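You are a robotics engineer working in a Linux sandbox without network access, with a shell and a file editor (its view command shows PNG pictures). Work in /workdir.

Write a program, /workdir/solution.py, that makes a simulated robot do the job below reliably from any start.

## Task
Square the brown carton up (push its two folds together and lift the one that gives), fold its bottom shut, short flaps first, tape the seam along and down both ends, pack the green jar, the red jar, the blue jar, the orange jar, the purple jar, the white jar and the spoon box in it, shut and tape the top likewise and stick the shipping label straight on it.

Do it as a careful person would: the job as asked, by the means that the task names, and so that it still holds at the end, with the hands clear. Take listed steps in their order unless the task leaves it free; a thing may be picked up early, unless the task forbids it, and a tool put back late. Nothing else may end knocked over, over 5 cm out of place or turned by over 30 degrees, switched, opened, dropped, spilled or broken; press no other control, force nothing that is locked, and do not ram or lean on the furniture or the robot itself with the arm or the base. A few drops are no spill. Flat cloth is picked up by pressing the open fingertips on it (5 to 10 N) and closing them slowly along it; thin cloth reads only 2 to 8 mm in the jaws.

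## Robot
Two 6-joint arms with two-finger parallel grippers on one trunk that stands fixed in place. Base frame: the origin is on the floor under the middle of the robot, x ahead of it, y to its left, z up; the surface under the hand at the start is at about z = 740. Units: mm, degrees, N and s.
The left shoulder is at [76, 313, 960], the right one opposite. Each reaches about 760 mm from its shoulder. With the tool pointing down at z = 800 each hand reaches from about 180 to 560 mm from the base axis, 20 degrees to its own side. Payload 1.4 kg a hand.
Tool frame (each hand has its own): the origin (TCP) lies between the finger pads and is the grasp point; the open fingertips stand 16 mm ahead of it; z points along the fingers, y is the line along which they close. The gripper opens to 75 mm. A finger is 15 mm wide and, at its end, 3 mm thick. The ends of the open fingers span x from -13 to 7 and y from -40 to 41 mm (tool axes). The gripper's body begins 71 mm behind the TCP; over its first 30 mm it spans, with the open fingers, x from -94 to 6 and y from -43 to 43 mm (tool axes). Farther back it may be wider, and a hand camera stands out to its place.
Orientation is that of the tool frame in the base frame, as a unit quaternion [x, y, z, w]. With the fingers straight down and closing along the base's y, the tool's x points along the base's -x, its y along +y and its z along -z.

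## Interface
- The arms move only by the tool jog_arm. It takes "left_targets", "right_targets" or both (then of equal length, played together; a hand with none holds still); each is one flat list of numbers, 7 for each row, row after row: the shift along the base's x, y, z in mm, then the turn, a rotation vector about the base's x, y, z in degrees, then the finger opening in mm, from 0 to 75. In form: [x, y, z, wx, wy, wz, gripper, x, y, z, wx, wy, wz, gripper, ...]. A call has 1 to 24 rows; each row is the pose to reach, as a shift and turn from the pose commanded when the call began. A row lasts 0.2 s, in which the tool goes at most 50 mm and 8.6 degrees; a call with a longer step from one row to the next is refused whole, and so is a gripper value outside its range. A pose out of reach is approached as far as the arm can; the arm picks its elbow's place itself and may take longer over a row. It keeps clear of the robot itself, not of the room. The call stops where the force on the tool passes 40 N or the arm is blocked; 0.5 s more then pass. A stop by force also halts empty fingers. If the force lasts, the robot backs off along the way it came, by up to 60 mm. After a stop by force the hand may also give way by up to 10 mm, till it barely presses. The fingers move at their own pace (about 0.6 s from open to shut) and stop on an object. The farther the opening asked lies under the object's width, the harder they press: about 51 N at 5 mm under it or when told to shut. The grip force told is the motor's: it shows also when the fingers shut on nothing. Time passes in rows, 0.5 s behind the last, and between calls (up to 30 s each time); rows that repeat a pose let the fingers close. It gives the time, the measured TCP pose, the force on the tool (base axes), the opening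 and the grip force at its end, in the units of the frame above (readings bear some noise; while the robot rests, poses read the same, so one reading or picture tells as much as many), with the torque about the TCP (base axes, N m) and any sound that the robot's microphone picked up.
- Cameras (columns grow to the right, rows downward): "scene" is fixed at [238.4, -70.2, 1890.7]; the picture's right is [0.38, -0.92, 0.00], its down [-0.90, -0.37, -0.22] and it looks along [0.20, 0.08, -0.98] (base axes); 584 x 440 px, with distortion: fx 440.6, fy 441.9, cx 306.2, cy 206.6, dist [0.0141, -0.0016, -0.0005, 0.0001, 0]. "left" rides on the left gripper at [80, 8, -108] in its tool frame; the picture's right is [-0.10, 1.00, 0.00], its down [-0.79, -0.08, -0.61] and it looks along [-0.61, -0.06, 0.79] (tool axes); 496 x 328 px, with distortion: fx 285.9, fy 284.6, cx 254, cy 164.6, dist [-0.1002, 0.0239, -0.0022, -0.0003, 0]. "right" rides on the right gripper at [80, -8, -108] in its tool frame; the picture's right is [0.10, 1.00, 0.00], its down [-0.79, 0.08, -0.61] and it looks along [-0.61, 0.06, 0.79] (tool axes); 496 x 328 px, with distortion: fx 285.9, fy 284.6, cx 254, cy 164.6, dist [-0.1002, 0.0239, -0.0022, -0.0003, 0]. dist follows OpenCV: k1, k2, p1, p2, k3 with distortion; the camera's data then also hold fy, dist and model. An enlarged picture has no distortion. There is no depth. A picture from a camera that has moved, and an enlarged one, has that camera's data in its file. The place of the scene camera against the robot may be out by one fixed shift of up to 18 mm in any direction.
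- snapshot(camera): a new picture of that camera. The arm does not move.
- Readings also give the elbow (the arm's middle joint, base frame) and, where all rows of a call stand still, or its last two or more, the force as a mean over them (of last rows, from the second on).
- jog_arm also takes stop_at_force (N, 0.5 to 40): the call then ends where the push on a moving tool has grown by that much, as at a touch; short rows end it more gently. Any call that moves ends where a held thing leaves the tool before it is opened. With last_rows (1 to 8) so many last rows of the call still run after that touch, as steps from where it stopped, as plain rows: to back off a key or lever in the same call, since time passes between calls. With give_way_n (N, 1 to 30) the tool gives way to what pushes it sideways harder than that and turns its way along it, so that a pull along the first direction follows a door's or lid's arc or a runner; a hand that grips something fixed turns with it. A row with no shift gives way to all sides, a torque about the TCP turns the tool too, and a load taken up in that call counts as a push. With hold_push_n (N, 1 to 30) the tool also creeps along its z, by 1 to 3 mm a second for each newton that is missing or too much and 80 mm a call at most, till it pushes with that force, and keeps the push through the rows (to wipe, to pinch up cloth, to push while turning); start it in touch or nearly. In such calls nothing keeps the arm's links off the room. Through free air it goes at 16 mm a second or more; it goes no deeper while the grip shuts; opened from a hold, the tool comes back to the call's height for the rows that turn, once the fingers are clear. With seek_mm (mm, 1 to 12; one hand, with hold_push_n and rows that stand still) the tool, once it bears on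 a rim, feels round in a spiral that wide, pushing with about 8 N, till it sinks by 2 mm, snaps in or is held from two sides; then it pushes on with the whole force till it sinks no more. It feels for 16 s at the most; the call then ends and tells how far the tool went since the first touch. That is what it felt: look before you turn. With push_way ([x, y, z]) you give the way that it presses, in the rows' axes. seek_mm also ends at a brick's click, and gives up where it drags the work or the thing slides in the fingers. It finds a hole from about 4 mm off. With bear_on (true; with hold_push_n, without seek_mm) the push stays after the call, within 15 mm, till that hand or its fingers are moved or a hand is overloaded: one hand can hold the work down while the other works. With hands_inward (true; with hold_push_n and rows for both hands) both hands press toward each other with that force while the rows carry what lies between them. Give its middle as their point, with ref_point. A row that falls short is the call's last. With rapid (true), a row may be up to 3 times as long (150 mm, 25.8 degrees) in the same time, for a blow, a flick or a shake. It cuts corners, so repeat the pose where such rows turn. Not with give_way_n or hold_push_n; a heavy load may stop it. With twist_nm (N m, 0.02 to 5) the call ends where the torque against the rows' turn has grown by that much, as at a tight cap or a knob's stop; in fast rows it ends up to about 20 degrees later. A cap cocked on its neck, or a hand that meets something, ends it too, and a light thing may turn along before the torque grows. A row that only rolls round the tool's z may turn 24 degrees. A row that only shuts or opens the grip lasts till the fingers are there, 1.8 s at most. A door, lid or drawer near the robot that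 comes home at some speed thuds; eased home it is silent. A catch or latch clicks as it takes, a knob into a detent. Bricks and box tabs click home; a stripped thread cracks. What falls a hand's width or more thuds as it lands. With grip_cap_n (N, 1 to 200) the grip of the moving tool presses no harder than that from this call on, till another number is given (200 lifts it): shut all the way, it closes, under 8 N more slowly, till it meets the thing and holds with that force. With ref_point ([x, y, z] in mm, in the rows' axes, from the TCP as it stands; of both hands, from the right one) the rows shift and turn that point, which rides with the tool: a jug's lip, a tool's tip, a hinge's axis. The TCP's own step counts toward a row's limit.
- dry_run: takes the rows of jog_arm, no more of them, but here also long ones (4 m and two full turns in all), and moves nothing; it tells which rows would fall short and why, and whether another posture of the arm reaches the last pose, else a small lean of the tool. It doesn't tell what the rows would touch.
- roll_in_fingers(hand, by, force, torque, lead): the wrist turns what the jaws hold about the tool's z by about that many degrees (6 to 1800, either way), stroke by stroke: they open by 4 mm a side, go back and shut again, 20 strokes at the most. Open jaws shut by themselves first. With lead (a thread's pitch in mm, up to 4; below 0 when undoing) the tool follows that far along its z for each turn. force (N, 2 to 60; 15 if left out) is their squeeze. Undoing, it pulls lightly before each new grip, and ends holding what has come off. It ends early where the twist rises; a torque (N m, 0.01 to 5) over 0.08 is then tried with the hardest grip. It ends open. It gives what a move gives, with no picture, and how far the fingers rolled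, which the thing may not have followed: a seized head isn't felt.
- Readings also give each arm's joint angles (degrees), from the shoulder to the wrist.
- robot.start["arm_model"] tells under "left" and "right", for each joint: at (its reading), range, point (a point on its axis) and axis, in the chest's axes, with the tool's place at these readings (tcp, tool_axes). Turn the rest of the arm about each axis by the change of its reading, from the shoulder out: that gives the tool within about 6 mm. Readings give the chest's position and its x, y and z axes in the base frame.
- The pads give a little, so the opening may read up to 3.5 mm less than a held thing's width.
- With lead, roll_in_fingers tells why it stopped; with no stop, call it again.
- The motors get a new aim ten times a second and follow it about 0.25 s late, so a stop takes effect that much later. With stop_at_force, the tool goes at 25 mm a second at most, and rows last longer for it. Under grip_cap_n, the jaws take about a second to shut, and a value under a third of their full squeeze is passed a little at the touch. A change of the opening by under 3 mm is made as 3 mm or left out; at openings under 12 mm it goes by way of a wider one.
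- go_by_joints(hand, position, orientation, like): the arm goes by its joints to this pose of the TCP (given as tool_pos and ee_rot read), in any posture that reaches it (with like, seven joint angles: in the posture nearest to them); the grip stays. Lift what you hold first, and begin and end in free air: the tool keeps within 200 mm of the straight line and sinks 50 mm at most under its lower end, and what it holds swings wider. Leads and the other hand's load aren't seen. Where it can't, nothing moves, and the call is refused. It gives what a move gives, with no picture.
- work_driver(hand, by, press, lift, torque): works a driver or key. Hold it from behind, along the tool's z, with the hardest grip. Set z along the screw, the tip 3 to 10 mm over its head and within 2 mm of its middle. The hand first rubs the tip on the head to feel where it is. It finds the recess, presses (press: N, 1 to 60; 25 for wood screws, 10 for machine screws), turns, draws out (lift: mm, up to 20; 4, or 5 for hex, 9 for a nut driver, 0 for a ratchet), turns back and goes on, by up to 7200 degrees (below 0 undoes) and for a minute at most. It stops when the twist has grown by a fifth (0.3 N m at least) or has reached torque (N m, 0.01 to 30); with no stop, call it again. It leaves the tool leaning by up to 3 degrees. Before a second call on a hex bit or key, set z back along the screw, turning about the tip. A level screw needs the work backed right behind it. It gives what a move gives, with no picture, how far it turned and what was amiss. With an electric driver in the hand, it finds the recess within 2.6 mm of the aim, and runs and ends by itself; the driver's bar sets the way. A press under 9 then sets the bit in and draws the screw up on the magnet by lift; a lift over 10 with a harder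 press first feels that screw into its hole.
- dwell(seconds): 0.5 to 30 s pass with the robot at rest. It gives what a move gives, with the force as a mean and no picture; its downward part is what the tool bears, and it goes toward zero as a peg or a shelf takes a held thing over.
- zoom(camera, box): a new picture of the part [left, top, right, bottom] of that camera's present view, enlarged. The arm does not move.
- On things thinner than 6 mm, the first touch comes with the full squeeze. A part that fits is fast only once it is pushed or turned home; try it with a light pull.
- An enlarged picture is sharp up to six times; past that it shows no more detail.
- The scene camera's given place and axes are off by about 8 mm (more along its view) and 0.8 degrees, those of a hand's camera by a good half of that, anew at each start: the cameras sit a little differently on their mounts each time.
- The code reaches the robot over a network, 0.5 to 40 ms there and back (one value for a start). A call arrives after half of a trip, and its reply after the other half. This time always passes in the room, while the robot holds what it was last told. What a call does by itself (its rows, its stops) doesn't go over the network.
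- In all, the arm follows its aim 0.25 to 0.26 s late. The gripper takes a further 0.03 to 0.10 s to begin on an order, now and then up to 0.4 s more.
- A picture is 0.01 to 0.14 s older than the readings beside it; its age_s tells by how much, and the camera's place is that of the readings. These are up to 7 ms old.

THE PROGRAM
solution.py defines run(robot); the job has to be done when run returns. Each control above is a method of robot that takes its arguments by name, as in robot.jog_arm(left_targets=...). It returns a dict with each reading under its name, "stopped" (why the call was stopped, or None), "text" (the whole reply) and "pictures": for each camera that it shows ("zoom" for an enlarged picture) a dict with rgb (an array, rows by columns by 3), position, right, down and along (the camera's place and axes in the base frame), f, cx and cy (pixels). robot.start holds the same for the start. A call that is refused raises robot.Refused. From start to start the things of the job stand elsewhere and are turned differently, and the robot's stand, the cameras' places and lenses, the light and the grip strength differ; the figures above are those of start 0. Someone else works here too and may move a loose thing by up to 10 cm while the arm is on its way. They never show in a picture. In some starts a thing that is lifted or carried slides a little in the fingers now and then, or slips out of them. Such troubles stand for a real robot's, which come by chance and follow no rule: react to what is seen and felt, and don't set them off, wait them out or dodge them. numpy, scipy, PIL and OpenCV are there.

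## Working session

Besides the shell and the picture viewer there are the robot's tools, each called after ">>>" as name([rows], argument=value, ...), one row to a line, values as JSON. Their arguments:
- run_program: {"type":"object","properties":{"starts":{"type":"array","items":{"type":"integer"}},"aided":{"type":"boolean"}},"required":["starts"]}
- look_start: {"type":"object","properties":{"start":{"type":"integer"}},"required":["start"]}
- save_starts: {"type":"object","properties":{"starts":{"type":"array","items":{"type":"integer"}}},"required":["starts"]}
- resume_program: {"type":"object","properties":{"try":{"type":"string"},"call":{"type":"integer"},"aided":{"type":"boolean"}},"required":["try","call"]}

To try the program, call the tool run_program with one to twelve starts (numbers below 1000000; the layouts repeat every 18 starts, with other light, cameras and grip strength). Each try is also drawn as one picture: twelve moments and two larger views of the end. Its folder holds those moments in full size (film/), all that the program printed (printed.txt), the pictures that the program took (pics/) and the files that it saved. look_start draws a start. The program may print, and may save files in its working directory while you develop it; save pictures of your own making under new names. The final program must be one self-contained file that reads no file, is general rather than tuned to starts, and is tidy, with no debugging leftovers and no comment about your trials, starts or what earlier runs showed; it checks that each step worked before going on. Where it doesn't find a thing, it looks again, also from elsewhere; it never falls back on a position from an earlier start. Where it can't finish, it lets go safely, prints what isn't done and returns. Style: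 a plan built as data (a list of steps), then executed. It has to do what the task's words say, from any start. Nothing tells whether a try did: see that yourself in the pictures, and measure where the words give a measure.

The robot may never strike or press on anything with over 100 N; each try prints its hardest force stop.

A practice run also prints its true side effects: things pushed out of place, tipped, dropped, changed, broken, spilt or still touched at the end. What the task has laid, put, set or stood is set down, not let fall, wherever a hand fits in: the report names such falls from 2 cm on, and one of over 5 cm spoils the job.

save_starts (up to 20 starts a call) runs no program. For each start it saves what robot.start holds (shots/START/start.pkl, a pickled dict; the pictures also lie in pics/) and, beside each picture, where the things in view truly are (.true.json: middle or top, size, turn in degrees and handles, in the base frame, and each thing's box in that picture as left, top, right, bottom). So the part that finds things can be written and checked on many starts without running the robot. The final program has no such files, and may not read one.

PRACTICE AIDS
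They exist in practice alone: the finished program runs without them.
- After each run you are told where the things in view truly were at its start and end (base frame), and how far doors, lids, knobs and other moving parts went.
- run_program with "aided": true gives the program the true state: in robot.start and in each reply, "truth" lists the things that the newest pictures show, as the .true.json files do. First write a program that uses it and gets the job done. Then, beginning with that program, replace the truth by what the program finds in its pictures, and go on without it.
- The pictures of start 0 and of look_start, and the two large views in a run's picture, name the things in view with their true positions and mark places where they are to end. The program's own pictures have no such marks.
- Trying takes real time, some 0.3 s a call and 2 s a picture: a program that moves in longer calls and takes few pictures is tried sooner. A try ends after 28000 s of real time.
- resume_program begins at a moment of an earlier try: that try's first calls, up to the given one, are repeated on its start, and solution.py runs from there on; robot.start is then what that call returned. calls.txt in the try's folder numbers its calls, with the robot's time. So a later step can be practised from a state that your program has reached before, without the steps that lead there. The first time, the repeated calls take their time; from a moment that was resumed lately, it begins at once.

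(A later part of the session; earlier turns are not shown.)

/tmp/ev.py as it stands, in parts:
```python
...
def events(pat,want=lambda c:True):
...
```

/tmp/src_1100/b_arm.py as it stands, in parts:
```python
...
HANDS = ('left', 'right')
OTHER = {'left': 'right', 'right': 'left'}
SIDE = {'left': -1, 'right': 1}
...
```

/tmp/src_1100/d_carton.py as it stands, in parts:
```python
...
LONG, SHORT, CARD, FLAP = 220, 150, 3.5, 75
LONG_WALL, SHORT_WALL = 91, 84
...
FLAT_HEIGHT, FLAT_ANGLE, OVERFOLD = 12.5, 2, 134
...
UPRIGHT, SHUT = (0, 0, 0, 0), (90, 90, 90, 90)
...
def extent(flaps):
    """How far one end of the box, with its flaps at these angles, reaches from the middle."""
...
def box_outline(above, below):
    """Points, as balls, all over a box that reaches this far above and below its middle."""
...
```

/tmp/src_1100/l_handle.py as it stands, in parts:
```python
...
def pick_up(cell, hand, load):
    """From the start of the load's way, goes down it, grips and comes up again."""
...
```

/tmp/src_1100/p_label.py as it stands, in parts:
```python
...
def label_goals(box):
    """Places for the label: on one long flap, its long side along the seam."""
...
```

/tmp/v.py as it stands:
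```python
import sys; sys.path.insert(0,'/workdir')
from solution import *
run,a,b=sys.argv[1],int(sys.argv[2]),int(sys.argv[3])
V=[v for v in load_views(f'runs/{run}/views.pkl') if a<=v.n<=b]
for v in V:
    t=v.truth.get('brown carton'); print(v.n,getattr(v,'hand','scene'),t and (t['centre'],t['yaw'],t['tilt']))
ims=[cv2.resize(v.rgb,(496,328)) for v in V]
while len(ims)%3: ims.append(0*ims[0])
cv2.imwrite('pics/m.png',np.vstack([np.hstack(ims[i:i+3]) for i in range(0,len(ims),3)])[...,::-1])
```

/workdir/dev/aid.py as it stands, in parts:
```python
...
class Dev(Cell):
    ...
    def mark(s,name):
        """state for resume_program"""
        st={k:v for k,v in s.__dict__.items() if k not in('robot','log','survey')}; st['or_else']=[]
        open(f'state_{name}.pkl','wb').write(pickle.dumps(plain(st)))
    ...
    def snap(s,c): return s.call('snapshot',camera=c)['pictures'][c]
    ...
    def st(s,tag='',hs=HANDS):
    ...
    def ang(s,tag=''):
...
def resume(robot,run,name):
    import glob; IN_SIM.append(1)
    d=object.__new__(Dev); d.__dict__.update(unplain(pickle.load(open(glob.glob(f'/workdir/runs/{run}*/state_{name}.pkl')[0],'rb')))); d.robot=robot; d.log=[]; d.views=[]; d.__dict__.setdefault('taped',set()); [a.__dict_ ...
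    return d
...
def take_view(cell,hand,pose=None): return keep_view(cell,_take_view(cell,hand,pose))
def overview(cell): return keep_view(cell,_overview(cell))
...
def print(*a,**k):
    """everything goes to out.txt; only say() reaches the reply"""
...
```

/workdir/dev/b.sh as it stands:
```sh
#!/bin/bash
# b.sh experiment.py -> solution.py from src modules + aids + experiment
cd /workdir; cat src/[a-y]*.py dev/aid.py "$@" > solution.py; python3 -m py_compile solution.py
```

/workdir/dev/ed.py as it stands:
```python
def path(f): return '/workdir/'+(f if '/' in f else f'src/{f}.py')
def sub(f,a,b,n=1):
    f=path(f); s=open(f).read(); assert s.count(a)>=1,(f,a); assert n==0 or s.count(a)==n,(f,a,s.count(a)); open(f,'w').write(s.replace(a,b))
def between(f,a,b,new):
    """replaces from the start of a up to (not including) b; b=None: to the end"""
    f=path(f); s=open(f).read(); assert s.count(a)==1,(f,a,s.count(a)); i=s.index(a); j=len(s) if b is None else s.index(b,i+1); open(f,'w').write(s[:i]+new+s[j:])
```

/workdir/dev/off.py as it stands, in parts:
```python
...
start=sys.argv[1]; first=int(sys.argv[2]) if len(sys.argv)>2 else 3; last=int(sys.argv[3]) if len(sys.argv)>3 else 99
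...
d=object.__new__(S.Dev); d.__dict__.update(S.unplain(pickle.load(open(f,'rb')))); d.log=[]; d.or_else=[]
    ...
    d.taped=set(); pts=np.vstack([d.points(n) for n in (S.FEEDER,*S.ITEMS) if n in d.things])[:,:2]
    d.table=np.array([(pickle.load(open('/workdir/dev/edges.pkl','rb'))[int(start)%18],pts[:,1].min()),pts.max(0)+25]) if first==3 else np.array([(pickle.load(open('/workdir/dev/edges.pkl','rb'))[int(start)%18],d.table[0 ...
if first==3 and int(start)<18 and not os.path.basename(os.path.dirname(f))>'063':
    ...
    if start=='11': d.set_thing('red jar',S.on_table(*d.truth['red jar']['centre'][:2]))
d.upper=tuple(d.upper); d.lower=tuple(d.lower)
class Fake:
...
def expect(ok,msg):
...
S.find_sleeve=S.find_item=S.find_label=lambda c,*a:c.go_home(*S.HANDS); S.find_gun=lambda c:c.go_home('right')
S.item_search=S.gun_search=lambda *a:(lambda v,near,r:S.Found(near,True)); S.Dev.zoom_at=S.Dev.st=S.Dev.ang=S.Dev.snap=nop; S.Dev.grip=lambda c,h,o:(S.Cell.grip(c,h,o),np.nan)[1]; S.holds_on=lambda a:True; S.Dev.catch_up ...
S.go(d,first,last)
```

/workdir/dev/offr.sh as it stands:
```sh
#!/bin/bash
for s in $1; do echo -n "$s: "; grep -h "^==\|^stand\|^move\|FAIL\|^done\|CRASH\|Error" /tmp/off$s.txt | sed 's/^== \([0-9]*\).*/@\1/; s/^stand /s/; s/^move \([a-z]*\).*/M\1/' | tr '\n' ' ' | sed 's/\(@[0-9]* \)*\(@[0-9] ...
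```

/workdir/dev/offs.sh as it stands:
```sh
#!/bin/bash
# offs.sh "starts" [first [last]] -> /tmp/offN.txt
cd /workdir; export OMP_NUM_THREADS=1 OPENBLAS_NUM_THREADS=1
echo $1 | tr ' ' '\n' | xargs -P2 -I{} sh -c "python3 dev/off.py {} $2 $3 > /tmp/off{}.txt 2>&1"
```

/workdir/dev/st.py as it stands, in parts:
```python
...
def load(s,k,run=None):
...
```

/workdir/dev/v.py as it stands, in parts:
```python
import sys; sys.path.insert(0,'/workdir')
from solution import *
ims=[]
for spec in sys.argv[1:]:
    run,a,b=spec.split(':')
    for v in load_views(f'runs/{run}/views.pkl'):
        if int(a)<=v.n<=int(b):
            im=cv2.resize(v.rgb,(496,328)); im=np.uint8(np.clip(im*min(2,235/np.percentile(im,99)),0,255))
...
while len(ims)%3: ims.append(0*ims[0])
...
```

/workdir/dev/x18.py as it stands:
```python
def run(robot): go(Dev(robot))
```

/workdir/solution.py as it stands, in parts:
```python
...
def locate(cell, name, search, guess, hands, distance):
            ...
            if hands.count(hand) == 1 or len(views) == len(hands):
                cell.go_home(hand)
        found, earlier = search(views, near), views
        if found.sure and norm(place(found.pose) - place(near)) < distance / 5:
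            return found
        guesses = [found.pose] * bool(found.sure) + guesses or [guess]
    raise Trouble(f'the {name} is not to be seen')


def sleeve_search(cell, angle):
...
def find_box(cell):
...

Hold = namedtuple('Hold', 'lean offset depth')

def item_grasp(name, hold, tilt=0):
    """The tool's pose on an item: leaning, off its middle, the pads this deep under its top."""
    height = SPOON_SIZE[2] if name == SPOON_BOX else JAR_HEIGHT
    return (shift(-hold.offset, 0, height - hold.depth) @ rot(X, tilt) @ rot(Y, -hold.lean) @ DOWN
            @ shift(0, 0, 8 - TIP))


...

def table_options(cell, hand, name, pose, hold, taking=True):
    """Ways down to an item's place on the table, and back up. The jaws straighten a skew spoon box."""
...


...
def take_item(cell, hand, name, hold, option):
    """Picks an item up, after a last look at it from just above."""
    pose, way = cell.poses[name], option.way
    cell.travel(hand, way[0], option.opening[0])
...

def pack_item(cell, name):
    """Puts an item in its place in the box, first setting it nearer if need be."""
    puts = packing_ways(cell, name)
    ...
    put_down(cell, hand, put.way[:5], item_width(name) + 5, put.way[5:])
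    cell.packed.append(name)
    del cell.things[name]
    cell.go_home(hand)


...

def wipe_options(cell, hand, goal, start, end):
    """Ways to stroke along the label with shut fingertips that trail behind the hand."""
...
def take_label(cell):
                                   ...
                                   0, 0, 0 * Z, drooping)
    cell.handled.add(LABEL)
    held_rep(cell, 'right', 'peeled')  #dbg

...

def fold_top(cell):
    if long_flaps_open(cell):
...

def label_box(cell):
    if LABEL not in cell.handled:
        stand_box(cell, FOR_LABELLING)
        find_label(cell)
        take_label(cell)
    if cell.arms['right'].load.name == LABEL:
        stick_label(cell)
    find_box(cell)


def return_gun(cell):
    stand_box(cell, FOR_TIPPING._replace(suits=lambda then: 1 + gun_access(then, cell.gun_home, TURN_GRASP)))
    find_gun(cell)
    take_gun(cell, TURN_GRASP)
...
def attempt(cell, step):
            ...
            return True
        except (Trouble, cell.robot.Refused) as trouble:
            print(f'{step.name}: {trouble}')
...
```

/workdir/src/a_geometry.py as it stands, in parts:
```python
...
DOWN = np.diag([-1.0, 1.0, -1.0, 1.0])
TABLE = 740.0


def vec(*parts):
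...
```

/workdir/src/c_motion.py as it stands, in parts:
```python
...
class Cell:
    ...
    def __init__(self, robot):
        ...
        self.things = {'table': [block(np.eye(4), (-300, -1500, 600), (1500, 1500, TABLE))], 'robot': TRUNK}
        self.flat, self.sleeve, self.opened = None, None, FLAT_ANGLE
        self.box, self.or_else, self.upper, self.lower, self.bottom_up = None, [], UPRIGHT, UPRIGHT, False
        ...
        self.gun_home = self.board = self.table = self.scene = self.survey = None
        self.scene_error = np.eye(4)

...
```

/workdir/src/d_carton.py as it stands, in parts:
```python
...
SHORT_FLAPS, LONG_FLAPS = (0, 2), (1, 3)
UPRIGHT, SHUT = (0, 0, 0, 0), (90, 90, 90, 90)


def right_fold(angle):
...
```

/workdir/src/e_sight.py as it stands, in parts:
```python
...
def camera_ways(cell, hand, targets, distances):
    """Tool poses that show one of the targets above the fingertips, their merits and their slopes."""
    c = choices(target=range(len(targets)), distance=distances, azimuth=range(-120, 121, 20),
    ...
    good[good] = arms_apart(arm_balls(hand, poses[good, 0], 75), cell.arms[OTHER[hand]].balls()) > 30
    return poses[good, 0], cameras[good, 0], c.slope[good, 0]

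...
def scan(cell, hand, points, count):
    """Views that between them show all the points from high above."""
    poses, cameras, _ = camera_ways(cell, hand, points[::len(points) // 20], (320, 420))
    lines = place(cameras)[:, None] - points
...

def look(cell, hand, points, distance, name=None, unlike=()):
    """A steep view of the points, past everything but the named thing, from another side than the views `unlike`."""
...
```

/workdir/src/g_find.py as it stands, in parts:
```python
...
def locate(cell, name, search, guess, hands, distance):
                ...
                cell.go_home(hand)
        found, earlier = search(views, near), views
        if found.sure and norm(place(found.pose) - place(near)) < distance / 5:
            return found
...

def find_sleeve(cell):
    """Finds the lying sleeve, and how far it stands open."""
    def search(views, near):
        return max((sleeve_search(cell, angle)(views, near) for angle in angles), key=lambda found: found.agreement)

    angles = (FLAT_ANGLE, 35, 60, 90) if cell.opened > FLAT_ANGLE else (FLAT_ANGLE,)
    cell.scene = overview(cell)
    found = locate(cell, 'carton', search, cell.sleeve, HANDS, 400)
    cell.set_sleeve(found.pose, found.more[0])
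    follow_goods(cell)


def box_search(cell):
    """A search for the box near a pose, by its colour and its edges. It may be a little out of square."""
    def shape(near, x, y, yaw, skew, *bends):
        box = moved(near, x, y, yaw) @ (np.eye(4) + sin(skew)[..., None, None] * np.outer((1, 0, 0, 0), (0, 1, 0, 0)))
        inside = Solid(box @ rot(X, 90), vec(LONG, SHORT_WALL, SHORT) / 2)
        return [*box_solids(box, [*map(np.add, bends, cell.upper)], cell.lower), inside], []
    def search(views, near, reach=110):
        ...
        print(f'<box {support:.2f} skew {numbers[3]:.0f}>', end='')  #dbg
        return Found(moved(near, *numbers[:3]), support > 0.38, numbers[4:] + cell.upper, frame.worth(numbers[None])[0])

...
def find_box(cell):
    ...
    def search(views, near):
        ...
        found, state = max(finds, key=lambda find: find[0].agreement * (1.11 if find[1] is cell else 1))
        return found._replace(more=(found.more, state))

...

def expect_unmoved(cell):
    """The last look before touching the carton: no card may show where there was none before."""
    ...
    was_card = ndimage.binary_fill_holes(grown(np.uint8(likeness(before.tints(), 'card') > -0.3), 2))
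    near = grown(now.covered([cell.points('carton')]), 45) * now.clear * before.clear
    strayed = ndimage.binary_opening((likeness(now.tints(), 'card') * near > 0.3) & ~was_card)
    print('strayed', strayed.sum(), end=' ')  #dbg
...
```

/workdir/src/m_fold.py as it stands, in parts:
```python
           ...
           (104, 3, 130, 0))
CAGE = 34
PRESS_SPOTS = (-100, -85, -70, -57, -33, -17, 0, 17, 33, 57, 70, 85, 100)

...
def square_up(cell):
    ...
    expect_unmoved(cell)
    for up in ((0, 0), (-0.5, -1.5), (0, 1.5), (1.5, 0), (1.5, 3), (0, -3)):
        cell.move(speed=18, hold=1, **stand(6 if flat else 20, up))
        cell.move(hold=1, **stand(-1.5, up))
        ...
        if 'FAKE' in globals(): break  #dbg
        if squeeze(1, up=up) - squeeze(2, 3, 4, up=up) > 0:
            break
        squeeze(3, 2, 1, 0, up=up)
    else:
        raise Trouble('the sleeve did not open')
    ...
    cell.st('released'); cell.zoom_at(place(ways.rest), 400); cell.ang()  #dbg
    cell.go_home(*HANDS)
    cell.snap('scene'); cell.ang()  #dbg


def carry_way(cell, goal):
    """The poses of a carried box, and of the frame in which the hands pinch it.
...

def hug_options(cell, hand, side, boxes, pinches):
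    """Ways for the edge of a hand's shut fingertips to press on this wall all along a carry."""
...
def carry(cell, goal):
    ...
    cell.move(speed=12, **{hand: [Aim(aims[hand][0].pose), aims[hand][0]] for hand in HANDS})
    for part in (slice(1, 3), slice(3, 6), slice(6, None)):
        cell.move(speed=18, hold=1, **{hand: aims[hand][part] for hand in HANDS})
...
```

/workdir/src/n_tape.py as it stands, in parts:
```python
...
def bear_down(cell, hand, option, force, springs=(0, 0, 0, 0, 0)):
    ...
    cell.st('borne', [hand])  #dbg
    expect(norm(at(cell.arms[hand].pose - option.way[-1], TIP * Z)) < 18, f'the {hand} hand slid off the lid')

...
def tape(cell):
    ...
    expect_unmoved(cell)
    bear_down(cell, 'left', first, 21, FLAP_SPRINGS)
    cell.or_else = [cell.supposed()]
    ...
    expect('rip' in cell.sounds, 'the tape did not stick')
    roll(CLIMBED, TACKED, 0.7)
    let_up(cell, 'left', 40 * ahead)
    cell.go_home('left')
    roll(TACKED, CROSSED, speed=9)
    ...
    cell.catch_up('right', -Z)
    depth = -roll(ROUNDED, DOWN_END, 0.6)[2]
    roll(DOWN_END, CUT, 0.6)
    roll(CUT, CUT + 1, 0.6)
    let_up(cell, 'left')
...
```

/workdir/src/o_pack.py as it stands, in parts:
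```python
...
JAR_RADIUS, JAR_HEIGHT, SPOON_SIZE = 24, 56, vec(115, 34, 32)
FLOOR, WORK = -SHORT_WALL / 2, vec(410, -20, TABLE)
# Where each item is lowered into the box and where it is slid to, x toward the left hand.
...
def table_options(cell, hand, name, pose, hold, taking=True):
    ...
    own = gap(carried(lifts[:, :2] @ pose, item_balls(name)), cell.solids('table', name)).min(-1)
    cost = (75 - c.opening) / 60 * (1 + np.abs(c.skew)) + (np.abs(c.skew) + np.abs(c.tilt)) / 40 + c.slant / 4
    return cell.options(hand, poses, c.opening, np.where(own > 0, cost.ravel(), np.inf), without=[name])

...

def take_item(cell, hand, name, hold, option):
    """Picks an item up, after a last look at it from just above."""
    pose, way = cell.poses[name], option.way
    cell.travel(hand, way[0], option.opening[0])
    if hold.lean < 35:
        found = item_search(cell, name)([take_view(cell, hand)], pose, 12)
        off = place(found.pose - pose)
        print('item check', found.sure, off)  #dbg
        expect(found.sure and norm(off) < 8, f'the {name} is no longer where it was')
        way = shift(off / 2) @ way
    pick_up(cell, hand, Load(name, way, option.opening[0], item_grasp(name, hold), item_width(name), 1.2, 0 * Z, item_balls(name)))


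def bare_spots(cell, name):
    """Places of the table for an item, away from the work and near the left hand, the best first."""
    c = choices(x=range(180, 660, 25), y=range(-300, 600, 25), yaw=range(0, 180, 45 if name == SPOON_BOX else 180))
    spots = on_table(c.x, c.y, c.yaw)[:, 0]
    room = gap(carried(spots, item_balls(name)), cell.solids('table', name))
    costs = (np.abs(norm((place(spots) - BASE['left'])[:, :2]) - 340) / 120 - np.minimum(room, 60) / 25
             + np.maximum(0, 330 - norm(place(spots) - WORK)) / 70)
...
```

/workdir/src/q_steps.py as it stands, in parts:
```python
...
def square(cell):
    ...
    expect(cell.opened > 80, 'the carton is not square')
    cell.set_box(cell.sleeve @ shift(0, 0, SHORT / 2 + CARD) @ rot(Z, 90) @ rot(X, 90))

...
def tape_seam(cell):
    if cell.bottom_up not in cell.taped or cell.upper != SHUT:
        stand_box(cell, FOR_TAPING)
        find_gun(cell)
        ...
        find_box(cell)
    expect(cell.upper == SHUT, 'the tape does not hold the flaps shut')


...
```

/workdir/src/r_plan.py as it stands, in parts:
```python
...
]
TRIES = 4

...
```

```bash
cd /workdir; cat > /tmp/e.py <<'EOF'
import sys; sys.path.insert(0,'/workdir/dev')
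from ed import *
# 1, 2: sight lines, look
between('e_sight','def look(',None,'''def sight_room(cell, hand, eyes, target, name):
    """The room round the lines from these eyes to a target, past everything but the named thing."""
    lines = np.pad(target + (eyes - target)[:, None] * np.linspace(0.1, 0.9, 17)[:, None], ((0, 0), (0, 0), (0, 1)))
    return np.minimum(gap(lines, cell.solids('table', name)), gap_between(lines, cell.arms[OTHER[hand]].balls()) / 3)


def look(cell, hand, points, distance, name=None, unlike=()):
    """A steep view of the points, past everything but the named thing, from another side than the views `unlike`."""
    arm, target = cell.arms[hand], (points.min(0) + points.max(0)) / 2
    targets = target + vec(0, 0.25, 0.5)[:, None] * (WORK - 100 * SIDE[hand] * Y - target) * (X + Y)
    for count in (1, 3):
        poses, cameras = camera_ways(cell, hand, targets[:count], distance * vec(1, 1.15, 1.35, 1.6, 1.9))
        if len(poses) > 8:
            break
    expect(len(poses), f'the {hand} camera cannot get there')
    lines = place(cameras) - target
    costs = (2 * norm(lines) / distance - atan2(lines[:, 2], norm(lines[:, :2])) / 30
             - np.minimum(sight_room(cell, hand, place(cameras), target, name), 25) / 8
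             - 8 * in_sight(arm, cameras, points).mean(-1) + np.abs(arm.joints_for(poses) - arm.joints).max(-1) / 80)
    for view in unlike:
        costs += np.maximum(0, 3 - 5 * norm(unit(lines) - unit(place(view.pose) - target)))
    return take_view(cell, hand, poses[costs.argmin()])


''')
sub('e_sight','"""Tool poses that show one of the targets above the fingertips, their merits and their slopes."""','"""Free tool poses that show one of the targets above the fingertips, and the camera\'s poses there."""')
sub('e_sight','return poses[good, 0], cameras[good, 0], c.slope[good, 0]','return poses[good, 0], cameras[good, 0]')
sub('e_sight','poses, cameras, _ = camera_ways(','poses, cameras = camera_ways(')
sub('o_pack',"FLOOR, WORK = -SHORT_WALL / 2, vec(410, -20, TABLE)","FLOOR = -SHORT_WALL / 2")
sub('a_geometry',"TABLE = 740.0\n","TABLE = 740.0\nWORK = np.array([410, -20, TABLE])\n")
between('o_pack','def take_item(','def bare_spots','''def take_item(cell, hand, name, hold, option):
    """Picks an item up, after a last look at it: from the hand if nothing hides it, else from above."""
    arm, pose, way = cell.arms[hand], cell.poses[name], option.way
    cell.travel(hand, way[0], option.opening[0])
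    if hold.lean < 35 and sight_room(cell, hand, place(way[:1] @ arm.mount), cell.points(name)[::2].mean(0), name) > 15:
        found = item_search(cell, name)([take_view(cell, hand)], pose, 12)
        off = place(found.pose - pose)
        print('item check', found.sure, off)  #dbg
        expect(found.sure and norm(off) < 8, f'the {name} is no longer where it was')
        way = shift(off / 2) @ way
    else:
        found = item_search(cell, name)([overview(cell)], pose)
        print('item check above', found.sure, place(found.pose - pose))  #dbg
        expect(not found.sure or norm(place(found.pose - pose)) < 18, f'the {name} has been moved')
    pick_up(cell, hand, Load(name, way, option.opening[0], item_grasp(name, hold), item_width(name), 1.2, 0 * Z,
                             item_balls(name)))


''')
sub('o_pack','''    cost = (75 - c.opening) / 60 * (1 + np.abs(c.skew)) + (np.abs(c.skew) + np.abs(c.tilt)) / 40 + c.slant / 4
    return cell.options(hand, poses, c.opening, np.where(own > 0, cost.ravel(), np.inf), without=[name])''',
'''    hidden = sight_room(cell, hand, place(poses[:, 0] @ cell.arms[hand].mount), at(pose, JAR_HEIGHT * Z), name) < 16
    cost = (75 - c.opening) / 60 * (1 + np.abs(c.skew)) + (np.abs(c.skew) + np.abs(c.tilt)) / 40 + c.slant / 4
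    return cell.options(hand, poses, c.opening, np.where(own > 0, cost.ravel() + hidden / 8, np.inf), without=[name])''')
# 3: squaring
sub('m_fold',"CAGE = 34\n","""# Whether a squeeze opens the sleeve hangs on the heights of the fingertips; they are tried in turn.
TIP_HEIGHTS = ((0, 0), (-0.5, -1.5), (0, 1.5), (1.5, 0), (1.5, 3), (0, -3))
CAGE = 34
""")
sub('m_fold',"""    for up in ((0, 0), (-0.5, -1.5), (0, 1.5), (1.5, 0), (1.5, 3), (0, -3)):
""","""    for _ in TIP_HEIGHTS:
        up, cell.squeezes = TIP_HEIGHTS[cell.squeezes % len(TIP_HEIGHTS)], cell.squeezes + 1
""")
sub('m_fold',"""up=up) > 0:
            break
""","""up=up) > 0:
            expect(norm(right.push()) > 5, 'a fingertip slipped over the fold')
            break
""")
sub('c_motion',"self.flat, self.sleeve, self.opened = None, None, FLAT_ANGLE","self.flat, self.sleeve, self.opened, self.squeezes = None, None, FLAT_ANGLE, 0")
sub('c_motion',"self.scene_error = np.eye(4)","self.scene_error, self.views = np.eye(4), []")
# 4: sleeve
between('g_find','def find_sleeve(','def box_search','''def find_sleeve(cell):
    """Finds the lying sleeve, and how far it stands open."""
    def search(views, near):
        if cell.opened > FLAT_ANGLE:
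            found = box_search(cell.supposed(box=near @ LYING))(views, near @ LYING)
            if found.sure and abs(found.more[0]) < 9:
                return Found(found.pose @ inv(LYING), True, [90])
        return max((sleeve_search(cell, angle)(views, near) for angle in angles), key=lambda found: found.agreement)

    angles = (FLAT_ANGLE, 35, 60, 90) if cell.opened > FLAT_ANGLE else (FLAT_ANGLE,)
    cell.scene = overview(cell)
    found = locate(cell, 'carton', search, cell.sleeve, HANDS, 400)
    cell.set_sleeve(found.pose, found.more[0])
    follow_goods(cell)


''')
sub('g_find',"support > 0.38, numbers[4:] + cell.upper, frame","support > 0.38, numbers[3:] + (0, *cell.upper), frame")
sub('g_find',"found._replace(more=(found.more, state))","found._replace(more=(found.more[1:], state))")
sub('g_find',"        found, earlier = search(views, near), views\n","        found, earlier, cell.views = search(views, near), views, views\n")
sub('d_carton',"UPRIGHT, SHUT = (0, 0, 0, 0), (90, 90, 90, 90)\n","UPRIGHT, SHUT = (0, 0, 0, 0), (90, 90, 90, 90)\nLYING = shift(0, 0, SHORT / 2 + CARD) @ rot(Z, 90) @ rot(X, 90)\n")
sub('q_steps',"cell.set_box(cell.sleeve @ shift(0, 0, SHORT / 2 + CARD) @ rot(Z, 90) @ rot(X, 90))","cell.set_box(cell.sleeve @ LYING)")
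# 8
sub('g_find',"""    near = grown(now.covered([cell.points('carton')]), 45) * now.clear * before.clear
""","""    now.hide(map(corners, in_front(cell, 'carton')), 4)
    near = grown(now.covered([cell.points('carton')]), 45) * now.clear * before.clear
""")
# 5: tipping
between('m_fold','def carry_way(','def hug_options','''def tipping_angle(start, goal):
    return wrap(atan2(*goal[2, 1:3]) - atan2(*start[2, 1:3]))


def sinking(cell, boxes):
    """How far the box would reach into the table at these poses."""
    return TABLE - carried(boxes, box_outline(extent(cell.upper), extent(cell.lower)))[..., 2].min(-1)


def carry_way(cell, goal):
    """The poses of a carried box, and of the frame in which the hands pinch it.

    They pinch it where it will hang the right way up. A box that is tipped over may swing ahead between
    the fingertips, so they turn less than it should. A packed one is too heavy for them and slides.
    """
    tipping, up, shares = tipping_angle(cell.box, goal), goal[2, :3], np.linspace(0, 1, 5)
    rim = 5 if cell.packed else 27 if (cell.upper if up[2] > 0 else cell.lower)[0] > 20 else 34
    pinch = shift(up * vec(0, 45, rim) + abs(up[1]) * (extent(cell.upper) - extent(cell.lower)) / 7 * Z)
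    flight = blend(cell.box, shift(np.cross(Z, along(goal, X)) * tipping / 7.5) @ goal, shares)
    swung = flight @ pinch @ rot(X, tipping * shares * vec(-0.15, 0, 0.25)[:, None]) @ inv(pinch)
    flight = shift(0, 0, sinking(cell, swung).max(0) + (0 if cell.packed else 18 - abs(tipping) / 12)) @ flight
    boxes = np.array([cell.box, *flight, goal])
    return boxes, boxes @ pinch @ rot(X, -0.15 * tipping * np.r_[0, shares, 1])


''')
between('m_fold',"    for part in (slice(1, 3)","    cell.go_home(*HANDS)\n\n\ndef flap_ways",'''    cell.move(speed=18, hold=1, **{hand: aims[hand][1:-1] for hand in HANDS})
    cell.st('carried'); cell.snap('scene'); cell.ang()  #dbg
    cell.move(speed=10, hold=1, **{hand: aims[hand][-1] for hand in HANDS})
    cell.st('carried'); cell.snap('scene'); cell.ang()  #dbg
    cell.move(speed=15, **{hand: [Aim(pose) for pose in grips[hand].way[-2:]] for hand in HANDS})
    tipping = tipping_angle(cell.box, goal)
    mishaps = goal @ rot(X, (-tipping, tipping)) if abs(tipping) > 45 else []
    or_else = [cell.supposed(box=shift(0, 0, sinking(cell, pose)) @ pose) for pose in mishaps]
    cell.set_box(goal)
    cell.or_else = or_else
''')
# 6, 7: tape
sub('n_tape',"TIP * Z)) < 18, f'the {hand} hand slid","TIP * Z)) < 32, f'the {hand} hand slid")
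sub('n_tape',"bear_down(cell, 'left', first, 21, FLAP_SPRINGS)","bear_down(cell, 'left', first, 21, FLAP_SPRINGS * (cell.upper != SHUT))")
sub('n_tape',"""    roll(CLIMBED, TACKED, 0.7)
""","""    roll(CLIMBED, TACKED, 0.7)
    cell.or_else = []
""")
sub('n_tape',"""    depth = -roll(ROUNDED, DOWN_END, 0.6)[2]
    roll(DOWN_END, CUT, 0.6)
""","""    for station in (ROUNDED, DOWN_END - 1, DOWN_END - 1):
        depth = -roll(station, DOWN_END, 0.6)[2]
        roll(DOWN_END, CUT, 0.6)
        if 'snap' in cell.sounds:
            break
        cell.set_box(shift(-4 * ahead) @ cell.box)
""")
s=open('/workdir/src/n_tape.py').read().rstrip()+'''


def tape_shows(cell):
    """Whether the last views show a strip that lies on both flaps all along the seam."""
    grid, shown = at(lid(cell.box), vec(np.arange(-100, 101, 10)[:, None], vec(-47, -9, 9, 47), 0)), False
    for view in (cell.scene, *cell.views):
        brown, clear = view.sample(view.tints(), grid)[..., :2].sum(-1), view.sample(view.clear, grid) > 0.99
        shown = shown | (brown[:, 1:3] - brown[:, ::3] > 0.25) & clear[:, 1:3] & clear[:, ::3]
    print('tape shows', shown.mean(0) * 100)  #dbg
    return shown.mean(0).min() > 0.7


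'''
open('/workdir/src/n_tape.py','w').write(s)
sub('q_steps',"""    expect(cell.upper == SHUT, 'the tape does not hold the flaps shut')
""","""    if not tape_shows(cell):
        cell.taped.remove(cell.bottom_up)
        cell.or_else = [cell.supposed(upper=folded(cell, SHUT_LONG))]
        raise Trouble('the tape does not lie on the seam')
""")
sub('q_steps',"    if cell.bottom_up not in cell.taped or cell.upper != SHUT:\n","    if cell.bottom_up not in cell.taped:\n")
sub('r_plan',"TRIES = 4","TRIES = 5")
sub('dev/aid.py',"if k not in('robot','log','survey')}","if k not in('robot','log','survey','views')}")
sub('dev/aid.py',"d.__dict__.setdefault('taped',set());","d.__dict__.setdefault('taped',set()); d.__dict__.setdefault('squeezes',0);")
sub('dev/off.py',"d.upper=tuple(d.upper);","d.squeezes=0; d.upper=tuple(d.upper);")
sub('dev/off.py',"S.holds_on=lambda a:True;","S.holds_on=S.tape_shows=lambda a:True; S.overview=nop; S.Dev.sounds=property(lambda s:'rip snap',nop);")
sub('dev/off.py',"lambda v,near,r:","lambda v,near,r=0:")
EOF
python3 /tmp/e.py; grep -n "camera_ways" src/*.py; cat src/f_calibrate.py | sed -n 75,130p
```

```text
src/e_sight.py:126:def camera_ways(cell, hand, targets, distances):
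src/e_sight.py:167:    poses, cameras = camera_ways(cell, hand, points[::len(points) // 20], (320, 420))
src/e_sight.py:187:        poses, cameras = camera_ways(cell, hand, targets[:count], distance * vec(1, 1.15, 1.35, 1.6, 1.9))
src/f_calibrate.py:123:    poses = camera_ways(cell, hand, targets, (250, 320, 400, 500))[0]
    numbers, nudges = np.zeros(len(likely)), np.vstack([0 * likely, 0.01 * np.eye(len(likely))])
    for tolerance in np.maximum(0.5, 40 * 0.6 ** np.arange(13)):
        left, right, *wobbles = np.split((numbers + nudges) * likely, np.r_[size, 2 * size:len(likely):len(WOBBLY)], 1)
        errors = {'left': USUAL_ERRORS + left, 'right': USUAL_ERRORS + right}
        cameras, *nudged = np.stack([one.corrected(errors[one.hand] + wobble @ np.eye(size)[WOBBLY])
                                     for one, wobble in zip(views, wobbles)], 1)
        effects = np.array([np.c_[place(poses - cameras), np.radians(turn_between(cameras, poses))].ravel()
                            for poses in nudged]).T[:6 * view.max() + 6] / 0.01
        heights = np.reshape([at(true_pose(hand, joints, errors[hand]), TOUCH_POINT)[:, 2] - TOUCH_LEVEL
                              for hand, joints in touches], (-1, len(nudges))) / 0.4
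        by_touch = (heights[:, 1:] - heights[:, :1]) / 0.01

        ways, lines = along(cameras[view], rays), points[point] - place(cameras)[view]
        misses = FOCUS * (unit(lines) - ways)
        weights = 2.5 / np.hypot(1, norm(misses) / tolerance)[:, None, None]
        by_shift = FOCUS * (np.eye(3) - ways[:, :, None] * ways[:, None]) / norm(lines)[:, None, None]
        by_camera = blocks(weights * np.concatenate([-by_shift, FOCUS * np.cross(np.eye(3), ways[:, None])], 2), view)
        by_point, weighted = blocks(weights * by_shift, point), (weights[:, 0] * misses).ravel()
        above = points[:, 2] - TABLE - FLAT_HEIGHT
        firm = 0.3 * on_carton / (1 + (above / tolerance / 2) ** 2)
        spread = blocks(np.linalg.inv((by_point.T @ by_point).data + firm[:, None, None] * np.diag(Z) + 1e-6 * np.eye(3)),
                        np.arange(len(points)))
        pull, link = by_point.T @ weighted + np.outer(firm * above, Z).ravel(), by_camera.T @ by_point

        curvature = effects.T @ (by_camera.T @ by_camera - link @ spread @ link.T).toarray() @ effects
        slope = effects.T @ (by_camera.T @ weighted - link @ (spread @ pull))
        step = -np.linalg.solve(curvature + by_touch.T @ by_touch + np.eye(len(likely)),
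                                slope + by_touch.T @ heights[:, 0] + numbers)
        numbers = numbers + step
        points = points - (spread @ (pull + link.T @ (effects @ step))).reshape(-1, 3)
    return {hand: errors[hand][0] for hand in HANDS}, points, norm(misses)


def scene_error(view, rays, points):
    """How the fixed camera's true pose differs from its given one, from its rays to known points."""
    def misses(numbers):
        seen = unit(at(inv(view.reading @ twist(numbers)), points))
        return np.r_[FOCUS * (seen - rays).ravel(), numbers / vec(30, 30, 30, 2, 2, 2)]

    numbers = np.zeros(6)
    for scale in (10, 2, 0.3):
        numbers = least_squares(misses, numbers, loss='cauchy', f_scale=scale).x
    return view.reading @ twist(numbers) @ inv(view.reading)


def varied_views(cell, hand, targets, count):
    """Views of the targets in postures that differ as much as they can."""
    arm = cell.arms[hand]
    poses = camera_ways(cell, hand, targets, (250, 320, 400, 500))[0]
    joints = arm.joints_for(poses) * vec(1, 1, 1, 1, 1, 0.6)
    poses, joints = (part[joint_room(arm.joints_for(poses)) > 10] for part in (poses, joints))
    picks = [norm(joints - joints.mean(0)).argmin()]
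    while len(picks) < count:
        picks.append(norm(joints[:, None] - joints[picks]).min(1).argmax())
    return take_views(cell, hand, poses[picks])
```

```bash
cd /workdir; dev/b.sh dev/x18.py; cat > /tmp/t1.py <<'EOF'
from ev import *
import io,contextlib
def quiet(f,*a):
    with contextlib.redirect_stdout(io.StringIO()) as o: r=f(*a)
    return r,o.getvalue()
for e,V in events('063*',lambda c:tuple(c['upper'])==SHUT or len(c['packed'])>0):
    f,_=quiet(box_search(e),V[1:],e.box); e.set_box(f.pose); e.scene=V[0]; e.views=V[1:]
    if e.upper==SHUT and e.box[2,2]>0.5:
        r,o=quiet(tape_shows,e); print(e.name,'tape',r,o.strip()[10:],end=' | ')
    elif e.packed and max(e.upper)<20:
        n=e.packed[-1]; e.things.pop(n,None); P=packed_pose(e.box,n); out=[]
        if n==SPOON_BOX:
            g=at(P,vec(np.arange(-45,46,10)[:,None],vec(-8,0,8),32)); out=[round(float((v.sample(likeness(v.tints(),'yellow')*v.clear,g)>0.3).mean()),2) for v in V]
        else:
            grid=plane_grid(shift(place(P)+56*Z),45,45,1)
            for v in V:
                s=lid_scores(e,n,*lid_maps([v],grid,1),grid)*(norm(grid-grid.mean((0,1)))<19); out.append(round(float(s.max()),2))
        print(e.name,n[0],out,end=' | ')
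EOF
cd /tmp; python3 t1.py 2>&1 | tail -30 | fold -w 220
```

```text
start19@470 tape True  [100. 100.] | start19@493 tape True  [100. 100.] | start19@585 g [-0.0, 0.67, 0.88] | start19@616 r [-0.0, 0.89, 0.85] | start19@646 b [0.0, 0.83, 0.91] | start19@677 o [-0.0, 0.84, 0.82] | start19
@725 p [-0.0, 0.94, 0.92] | start19@773 w [0.0, 0.97, 0.92] | start19@804 s [0.47, 1.0, 1.0] | start19@821 s [0.27, 0.0, 0.0] | start19@843 s [0.63, 1.0, 1.0] | start19@860 s [0.0, 0.8, 1.0] | start19@882 s [0.0, 1.0, 0.
47] | start19@1047 tape True  [100. 100.] | start19@1107 tape False  [100.   47.6] | start22@441 tape True  [100. 100.] | start27@457 tape True  [100. 100.] | start27@483 tape True  [100. 100.] | start27@513 tape True  [
100. 100.] | start27@606 g [-0.0, 0.94, 0.83] | start27@636 r [-0.0, 0.91, 0.86] | start27@666 b [-0.0, 0.96, 0.83] | start27@715 o [-0.0, 0.94, 0.84] | start27@763 p [-0.0, 0.94, 0.88] | start27@793 w [0.0, -0.0, 0.92] 
| start27@827 s [0.0, 0.97, 1.0] | start27@844 s [0.0, 0.93, 0.0] | start27@1019 tape True  [100. 100.] | start27@1063 tape False  [100.   42.9] | start29@432 tape True  [100. 100.] | start29@526 g [0.76, 0.87, 0.83] | s
tart29@556 r [0.82, 0.89, 0.75] | start29@577 r [0.83, 0.88, 0.83] | start29@598 r [0.83, 0.9, 0.72] | start29@619 r [0.82, 0.89, 0.82] | start30@457 tape True  [100. 100.] | start30@550 g [0.93, 0.64, 0.9] | start30@580
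 r [0.95, 0.95, 0.81] | start30@630 b [0.95, 0.97, 0.95] | start30@671 b [0.96, 0.96, 0.96] | start30@701 o [0.95, 0.95, 0.95] | start30@731 p [0.95, 0.93, 0.94] | start30@761 w [0.94, 0.93, 0.94] | start30@809 s [1.0, 1
.0, 1.0] | start30@826 s [1.0, 1.0, 1.0] | start30@843 s [0.43, 0.67, 0.57] | start30@865 s [1.0, 0.97, 0.7] | start30@1009 tape False  [14.3 28.6] | start30@1083 tape True  [100. 100.] | start30@1129 tape False  [ 42.9 
100. ] | start31@502 tape True  [100. 100.] | start31@524 tape True  [100. 100.] | start31@546 tape True  [100. 100.] | start32@473 tape True  [100. 100.] | 
```

```bash
cd /workdir; time dev/offs.sh "19 22 28 31" 3 9; dev/offr.sh "19 22 28 31"
```

```text
19: @4 s1.84 @6 s1.97 @7 s-inf s2.14 s2.15 s1.37 @8 done [] 
 136 cpu 48
22: @4 s1.81 @6 s1.95 @7 s-inf s2.17 s2.12 s1.47 @8 done [] 
 136 cpu 38
28: @4 s-inf s1.41 s1.82 @6 s1.43 @7 s-inf s1.89 s1.89 s1.56 @8 done [] 
 138 cpu 111
31: @3 Mblue @4 s1.18 @6 s-inf s2.15 s1.45 @7 s-inf s1.52 s1.46 s1.49 @8 done [] 
 138 cpu 65
real	2m29.466s
user	4m18.550s
sys	0m2.971s
```

```bash
cd /workdir; cat > /tmp/e.py <<'EOF'
import sys; sys.path.insert(0,'/workdir/dev')
from ed import *
sub('g_find','''def expect_unmoved(cell):''','''def colour_share(cell, colour, frame, half_x, half_y):
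    """The largest share of a level patch that one of the last views shows in this colour."""
    grid = plane_grid(frame, half_x, half_y, 3)
    return max((view.sample(likeness(view.tints(), colour) * view.clear, grid) > 0.3).mean()
               for view in (cell.scene, *cell.views))


def expect_unmoved(cell):''')
EOF
python3 /tmp/e.py; dev/b.sh dev/x18.py; cat > /tmp/t1.py <<'EOF'
from ev import *
import io,contextlib
def quiet(f,*a):
    with contextlib.redirect_stdout(io.StringIO()) as o: r=f(*a)
    return r,o.getvalue()
for e,V in events('063*',lambda c:tuple(c['upper'])==SHUT or len(c['packed'])>0):
    f,_=quiet(box_search(e),V[1:],e.box); e.set_box(f.pose); e.scene=V[0]; e.views=V[1:]
    if e.upper==SHUT and e.packed:
        print(e.name[5:],'label',[round(float(colour_share(e,'white',g,50,30)),2) for g in label_goals(e.box)[:2]],end=' | ')
    elif e.packed and max(e.upper)<20:
        print(e.name[5:],' '.join(n[0]+'%.0f'%(100*colour_share(e,'yellow' if n==SPOON_BOX else n.split()[0],packed_pose(e.box,n)@shift(0,0,32 if n==SPOON_BOX else 56),18,18)) for n in ITEMS[max(0,len(e.packed)-1):len(e.packed)+1]+ITEMS[5:6]*(len(e.packed)<5)),end=' | ')
EOF
cd /tmp; python3 t1.py 2>&1 | tail -30 | fold -w 220; cd /workdir; grep -h "peeled" runs/063*/out.txt; python3 - <<'EOF'
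import re,subprocess,glob
sp=[]
for f in sorted(glob.glob('/workdir/runs/063*/out.txt')):
    for m in re.finditer(r'\[(\d+)\] held peeled',open(f).read()): sp.append(f"{f.split('/')[-2]}:{m[1]}:{int(m[1])+4}")
subprocess.run(['python3','dev/v.py',*sp])
EOF
```

```text
19@585 g91 r0 w0 | 19@616 r97 b0 w0 | 19@646 b78 o14 w0 | 19@677 o74 p0 w0 | 19@725 p93 w0 | 19@773 w85 s0 | 19@804 s97 | 19@821 s57 | 19@843 s98 | 19@860 s95 | 19@882 s89 | 19@1047 label [0.0, 0.0] | 19@1107 label [0.09
, 0.99] | 27@606 g94 r0 w0 | 27@636 r94 b0 w0 | 27@666 b95 o27 w0 | 27@715 o88 p0 w0 | 27@763 p93 w0 | 27@793 w88 s0 | 27@827 s92 | 27@844 s83 | 27@1019 label [0.0, 0.0] | 27@1063 label [0.1, 1.0] | 29@526 g91 r0 w0 | 29
@556 r93 b0 w0 | 29@577 r94 b0 w0 | 29@598 r94 b0 w0 | 29@619 r95 b0 w0 | 30@550 g91 r0 w0 | 30@580 r96 b0 w0 | 30@630 b67 o2 w0 | 30@671 b70 o3 w0 | 30@701 o91 p0 w0 | 30@731 p93 w0 | 30@761 w69 s0 | 30@809 s83 | 30@826
 s82 | 30@843 s62 | 30@865 s79 | 30@1009 label [0.0, 0.0] | 30@1083 label [0.0, 0.0] | 30@1129 label [0.98, 0.1] | <label feeder 0.98>[1065] held peeled [24 2 -20] t42 w 0.0
<label feeder 0.99>[1037] held peeled [15 -2 -25] t50 w 0.3
<label feeder 0.99>[1101] held peeled [16 2 -27] t52 w 0.1
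```

View /workdir/pics/m.png

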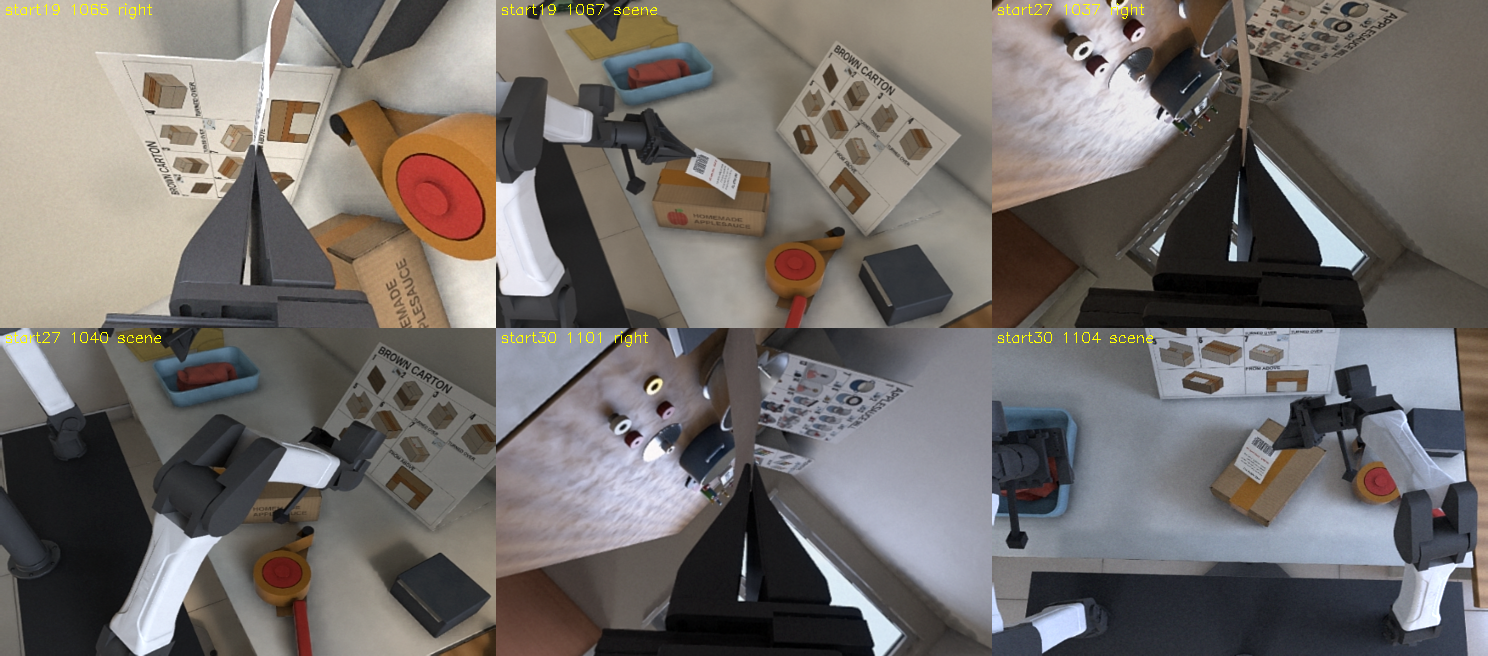

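```bash
cd /workdir; cat > /tmp/e.py <<'EOF'
import sys; sys.path.insert(0,'/workdir/dev')
from ed import *
sub('o_pack','''    cell.packed.append(name)
    del cell.things[name]
    cell.go_home(hand)
''','''    cell.go_home(hand)


def shows_packed(cell, name):
    """Whether the last views show the item's colour at its place in the box."""
    colour = 'yellow' if name == SPOON_BOX else name.split()[0]
    return colour_share(cell, colour, packed_pose(cell.box, name) @ shift(0, 0, item_height(name)), 18, 18) > 0.3
''')
sub('o_pack','''Hold = namedtuple(''','''def item_height(name):
    return SPOON_SIZE[2] if name == SPOON_BOX else JAR_HEIGHT


Hold = namedtuple(''')
sub('o_pack','''    height = SPOON_SIZE[2] if name == SPOON_BOX else JAR_HEIGHT
    return (shift(-hold.offset, 0, height - hold.depth) @ rot(X, tilt) @ rot(Y, -hold.lean) @ DOWN
''','''    return (shift(-hold.offset, 0, item_height(name) - hold.depth) @ rot(X, tilt) @ rot(Y, -hold.lean) @ DOWN
''')
sub('o_pack',"    hidden = sight_room(cell, hand, place(poses[:, 0] @ cell.arms[hand].mount), at(pose, JAR_HEIGHT * Z), name) < 16\n","    hidden = ~item_in_sight(cell, hand, name, pose, poses[:, 0])\n")
sub('o_pack',"sight_room(cell, hand, place(way[:1] @ arm.mount), cell.points(name)[::2].mean(0), name) > 15:","item_in_sight(cell, hand, name, pose, way[:1]):")
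sub('o_pack',"    arm, pose, way = cell.arms[hand], cell.poses[name], option.way","    pose, way = cell.poses[name], option.way")
sub('o_pack','''def table_options(''','''def item_in_sight(cell, hand, name, pose, tools):
    """Whether the hand's camera has a free line to an item's top from these poses of the tool."""
    return sight_room(cell, hand, place(tools @ cell.arms[hand].mount), at(pose, item_height(name) * Z), name) > 15


def table_options(''')
between('q_steps','''    pack_item(cell, name)
''','def fold_top','''    if norm(place(cell.poses[name] - packed_pose(cell.box, name))) > 30:
        pack_item(cell, name)
        find_box(cell)
        expect(shows_packed(cell, name), f'the {name} does not show in the carton')
    cell.packed.append(name)
    del cell.things[name]
    pack_rep(cell)  #dbg


''')
between('q_steps','def label_box','def return_gun','''def label_box(cell):
    if cell.arms['right'].load.name != LABEL and not label_shows(cell, *label_goals(cell.box)):
        stand_box(cell, FOR_LABELLING)
        find_label(cell)
        expect(label_shows(cell, cell.poses[FEEDER]), 'there is no label on the feeder')
        take_label(cell)
    if cell.arms['right'].load.name == LABEL:
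        stick_label(cell)
        find_box(cell)
    expect(label_shows(cell, *label_goals(cell.box)), 'the label does not show on the lid')


''')
sub('p_label',"    cell.handled.add(LABEL)\n","")
sub('p_label','''def wipe_options(''','''def label_shows(cell, *poses):
    """Whether the last views show the label at one of these poses."""
    return any(colour_share(cell, 'white', pose, 50, 30) > 0.5 for pose in poses)


def wipe_options(''')
sub('r_plan',"except (Trouble, cell.robot.Refused) as trouble:","except Exception as trouble:")
sub('dev/off.py',"S.holds_on=S.tape_shows=lambda a:True;","S.holds_on=S.tape_shows=S.shows_packed=lambda *a:True; S.label_shows=nop;")
EOF
python3 /tmp/e.py; dev/b.sh dev/x18.py; cat > dev/final.py <<'EOF'
"""src -> solution.py without the debugging lines"""
import glob,re,py_compile
parts=[''.join(l for l in open(f) if not l.rstrip().endswith('#dbg')).strip('\n') for f in sorted(glob.glob('/workdir/src/[a-y]*.py'))]
open('/workdir/solution.py','w').write('\n\n\n'.join(parts)+'\n'); py_compile.compile('/workdir/solution.py',doraise=True)
EOF
cat > /tmp/t1.py <<'EOF'
from ev import *
import io,contextlib
for r in (19,27,30):
    V=load_views(f'/workdir/runs/063_start{r}/views.pkl'); d=load(r,20,'063'); n=int(re.search(r'\[(\d+)\] held peeled',open(f'/workdir/runs/063_start{r}/out.txt').read())[1])
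    W=[v for v in V if v.n<n]; print([(v.n,getattr(v,'hand','s')) for v in W[-5:]])
    for v in W[-5:]:
        d.scene=v; d.views=[]; print(round(float(colour_share(d,'white',d.poses[FEEDER],50,30)),2),end=' ')
    print()
EOF
cd /tmp; python3 t1.py; cd /workdir; python3 -m pyflakes --version; python3 -m pycodestyle --version; dev/offs.sh "19 27" 9; dev/offr.sh "19 27"
```

```text
[(1044, 's'), (1047, 'left'), (1051, 'right'), (1055, 'right'), (1058, 'right')]
0.98 0.39 0.0 0.97 0.93 
[(1016, 's'), (1019, 'left'), (1023, 'right'), (1027, 'right'), (1030, 'right')]
0.52 1.0 0.0 0.93 0.93 
[(1080, 's'), (1083, 'left'), (1087, 'right'), (1091, 'right'), (1094, 'right')]
0.62 0.0 0.0 0.96 0.97 
19: @11 Mblue @12 Morange @13 Mpurple @14 Mwhite @15 FAILED 15 pack the spoon box ['there is no room for the hands'] 
 117 cpu 14
27: FileNotFoundError: [Errno 2] No such file or directory: 'state_9.pkl' 
FileNotFoundError: [Errno 2] No such file or directory: 'state_9.pkl'
python3.13: No module named pyflakes
python3.13: No module named pycodestyle
```

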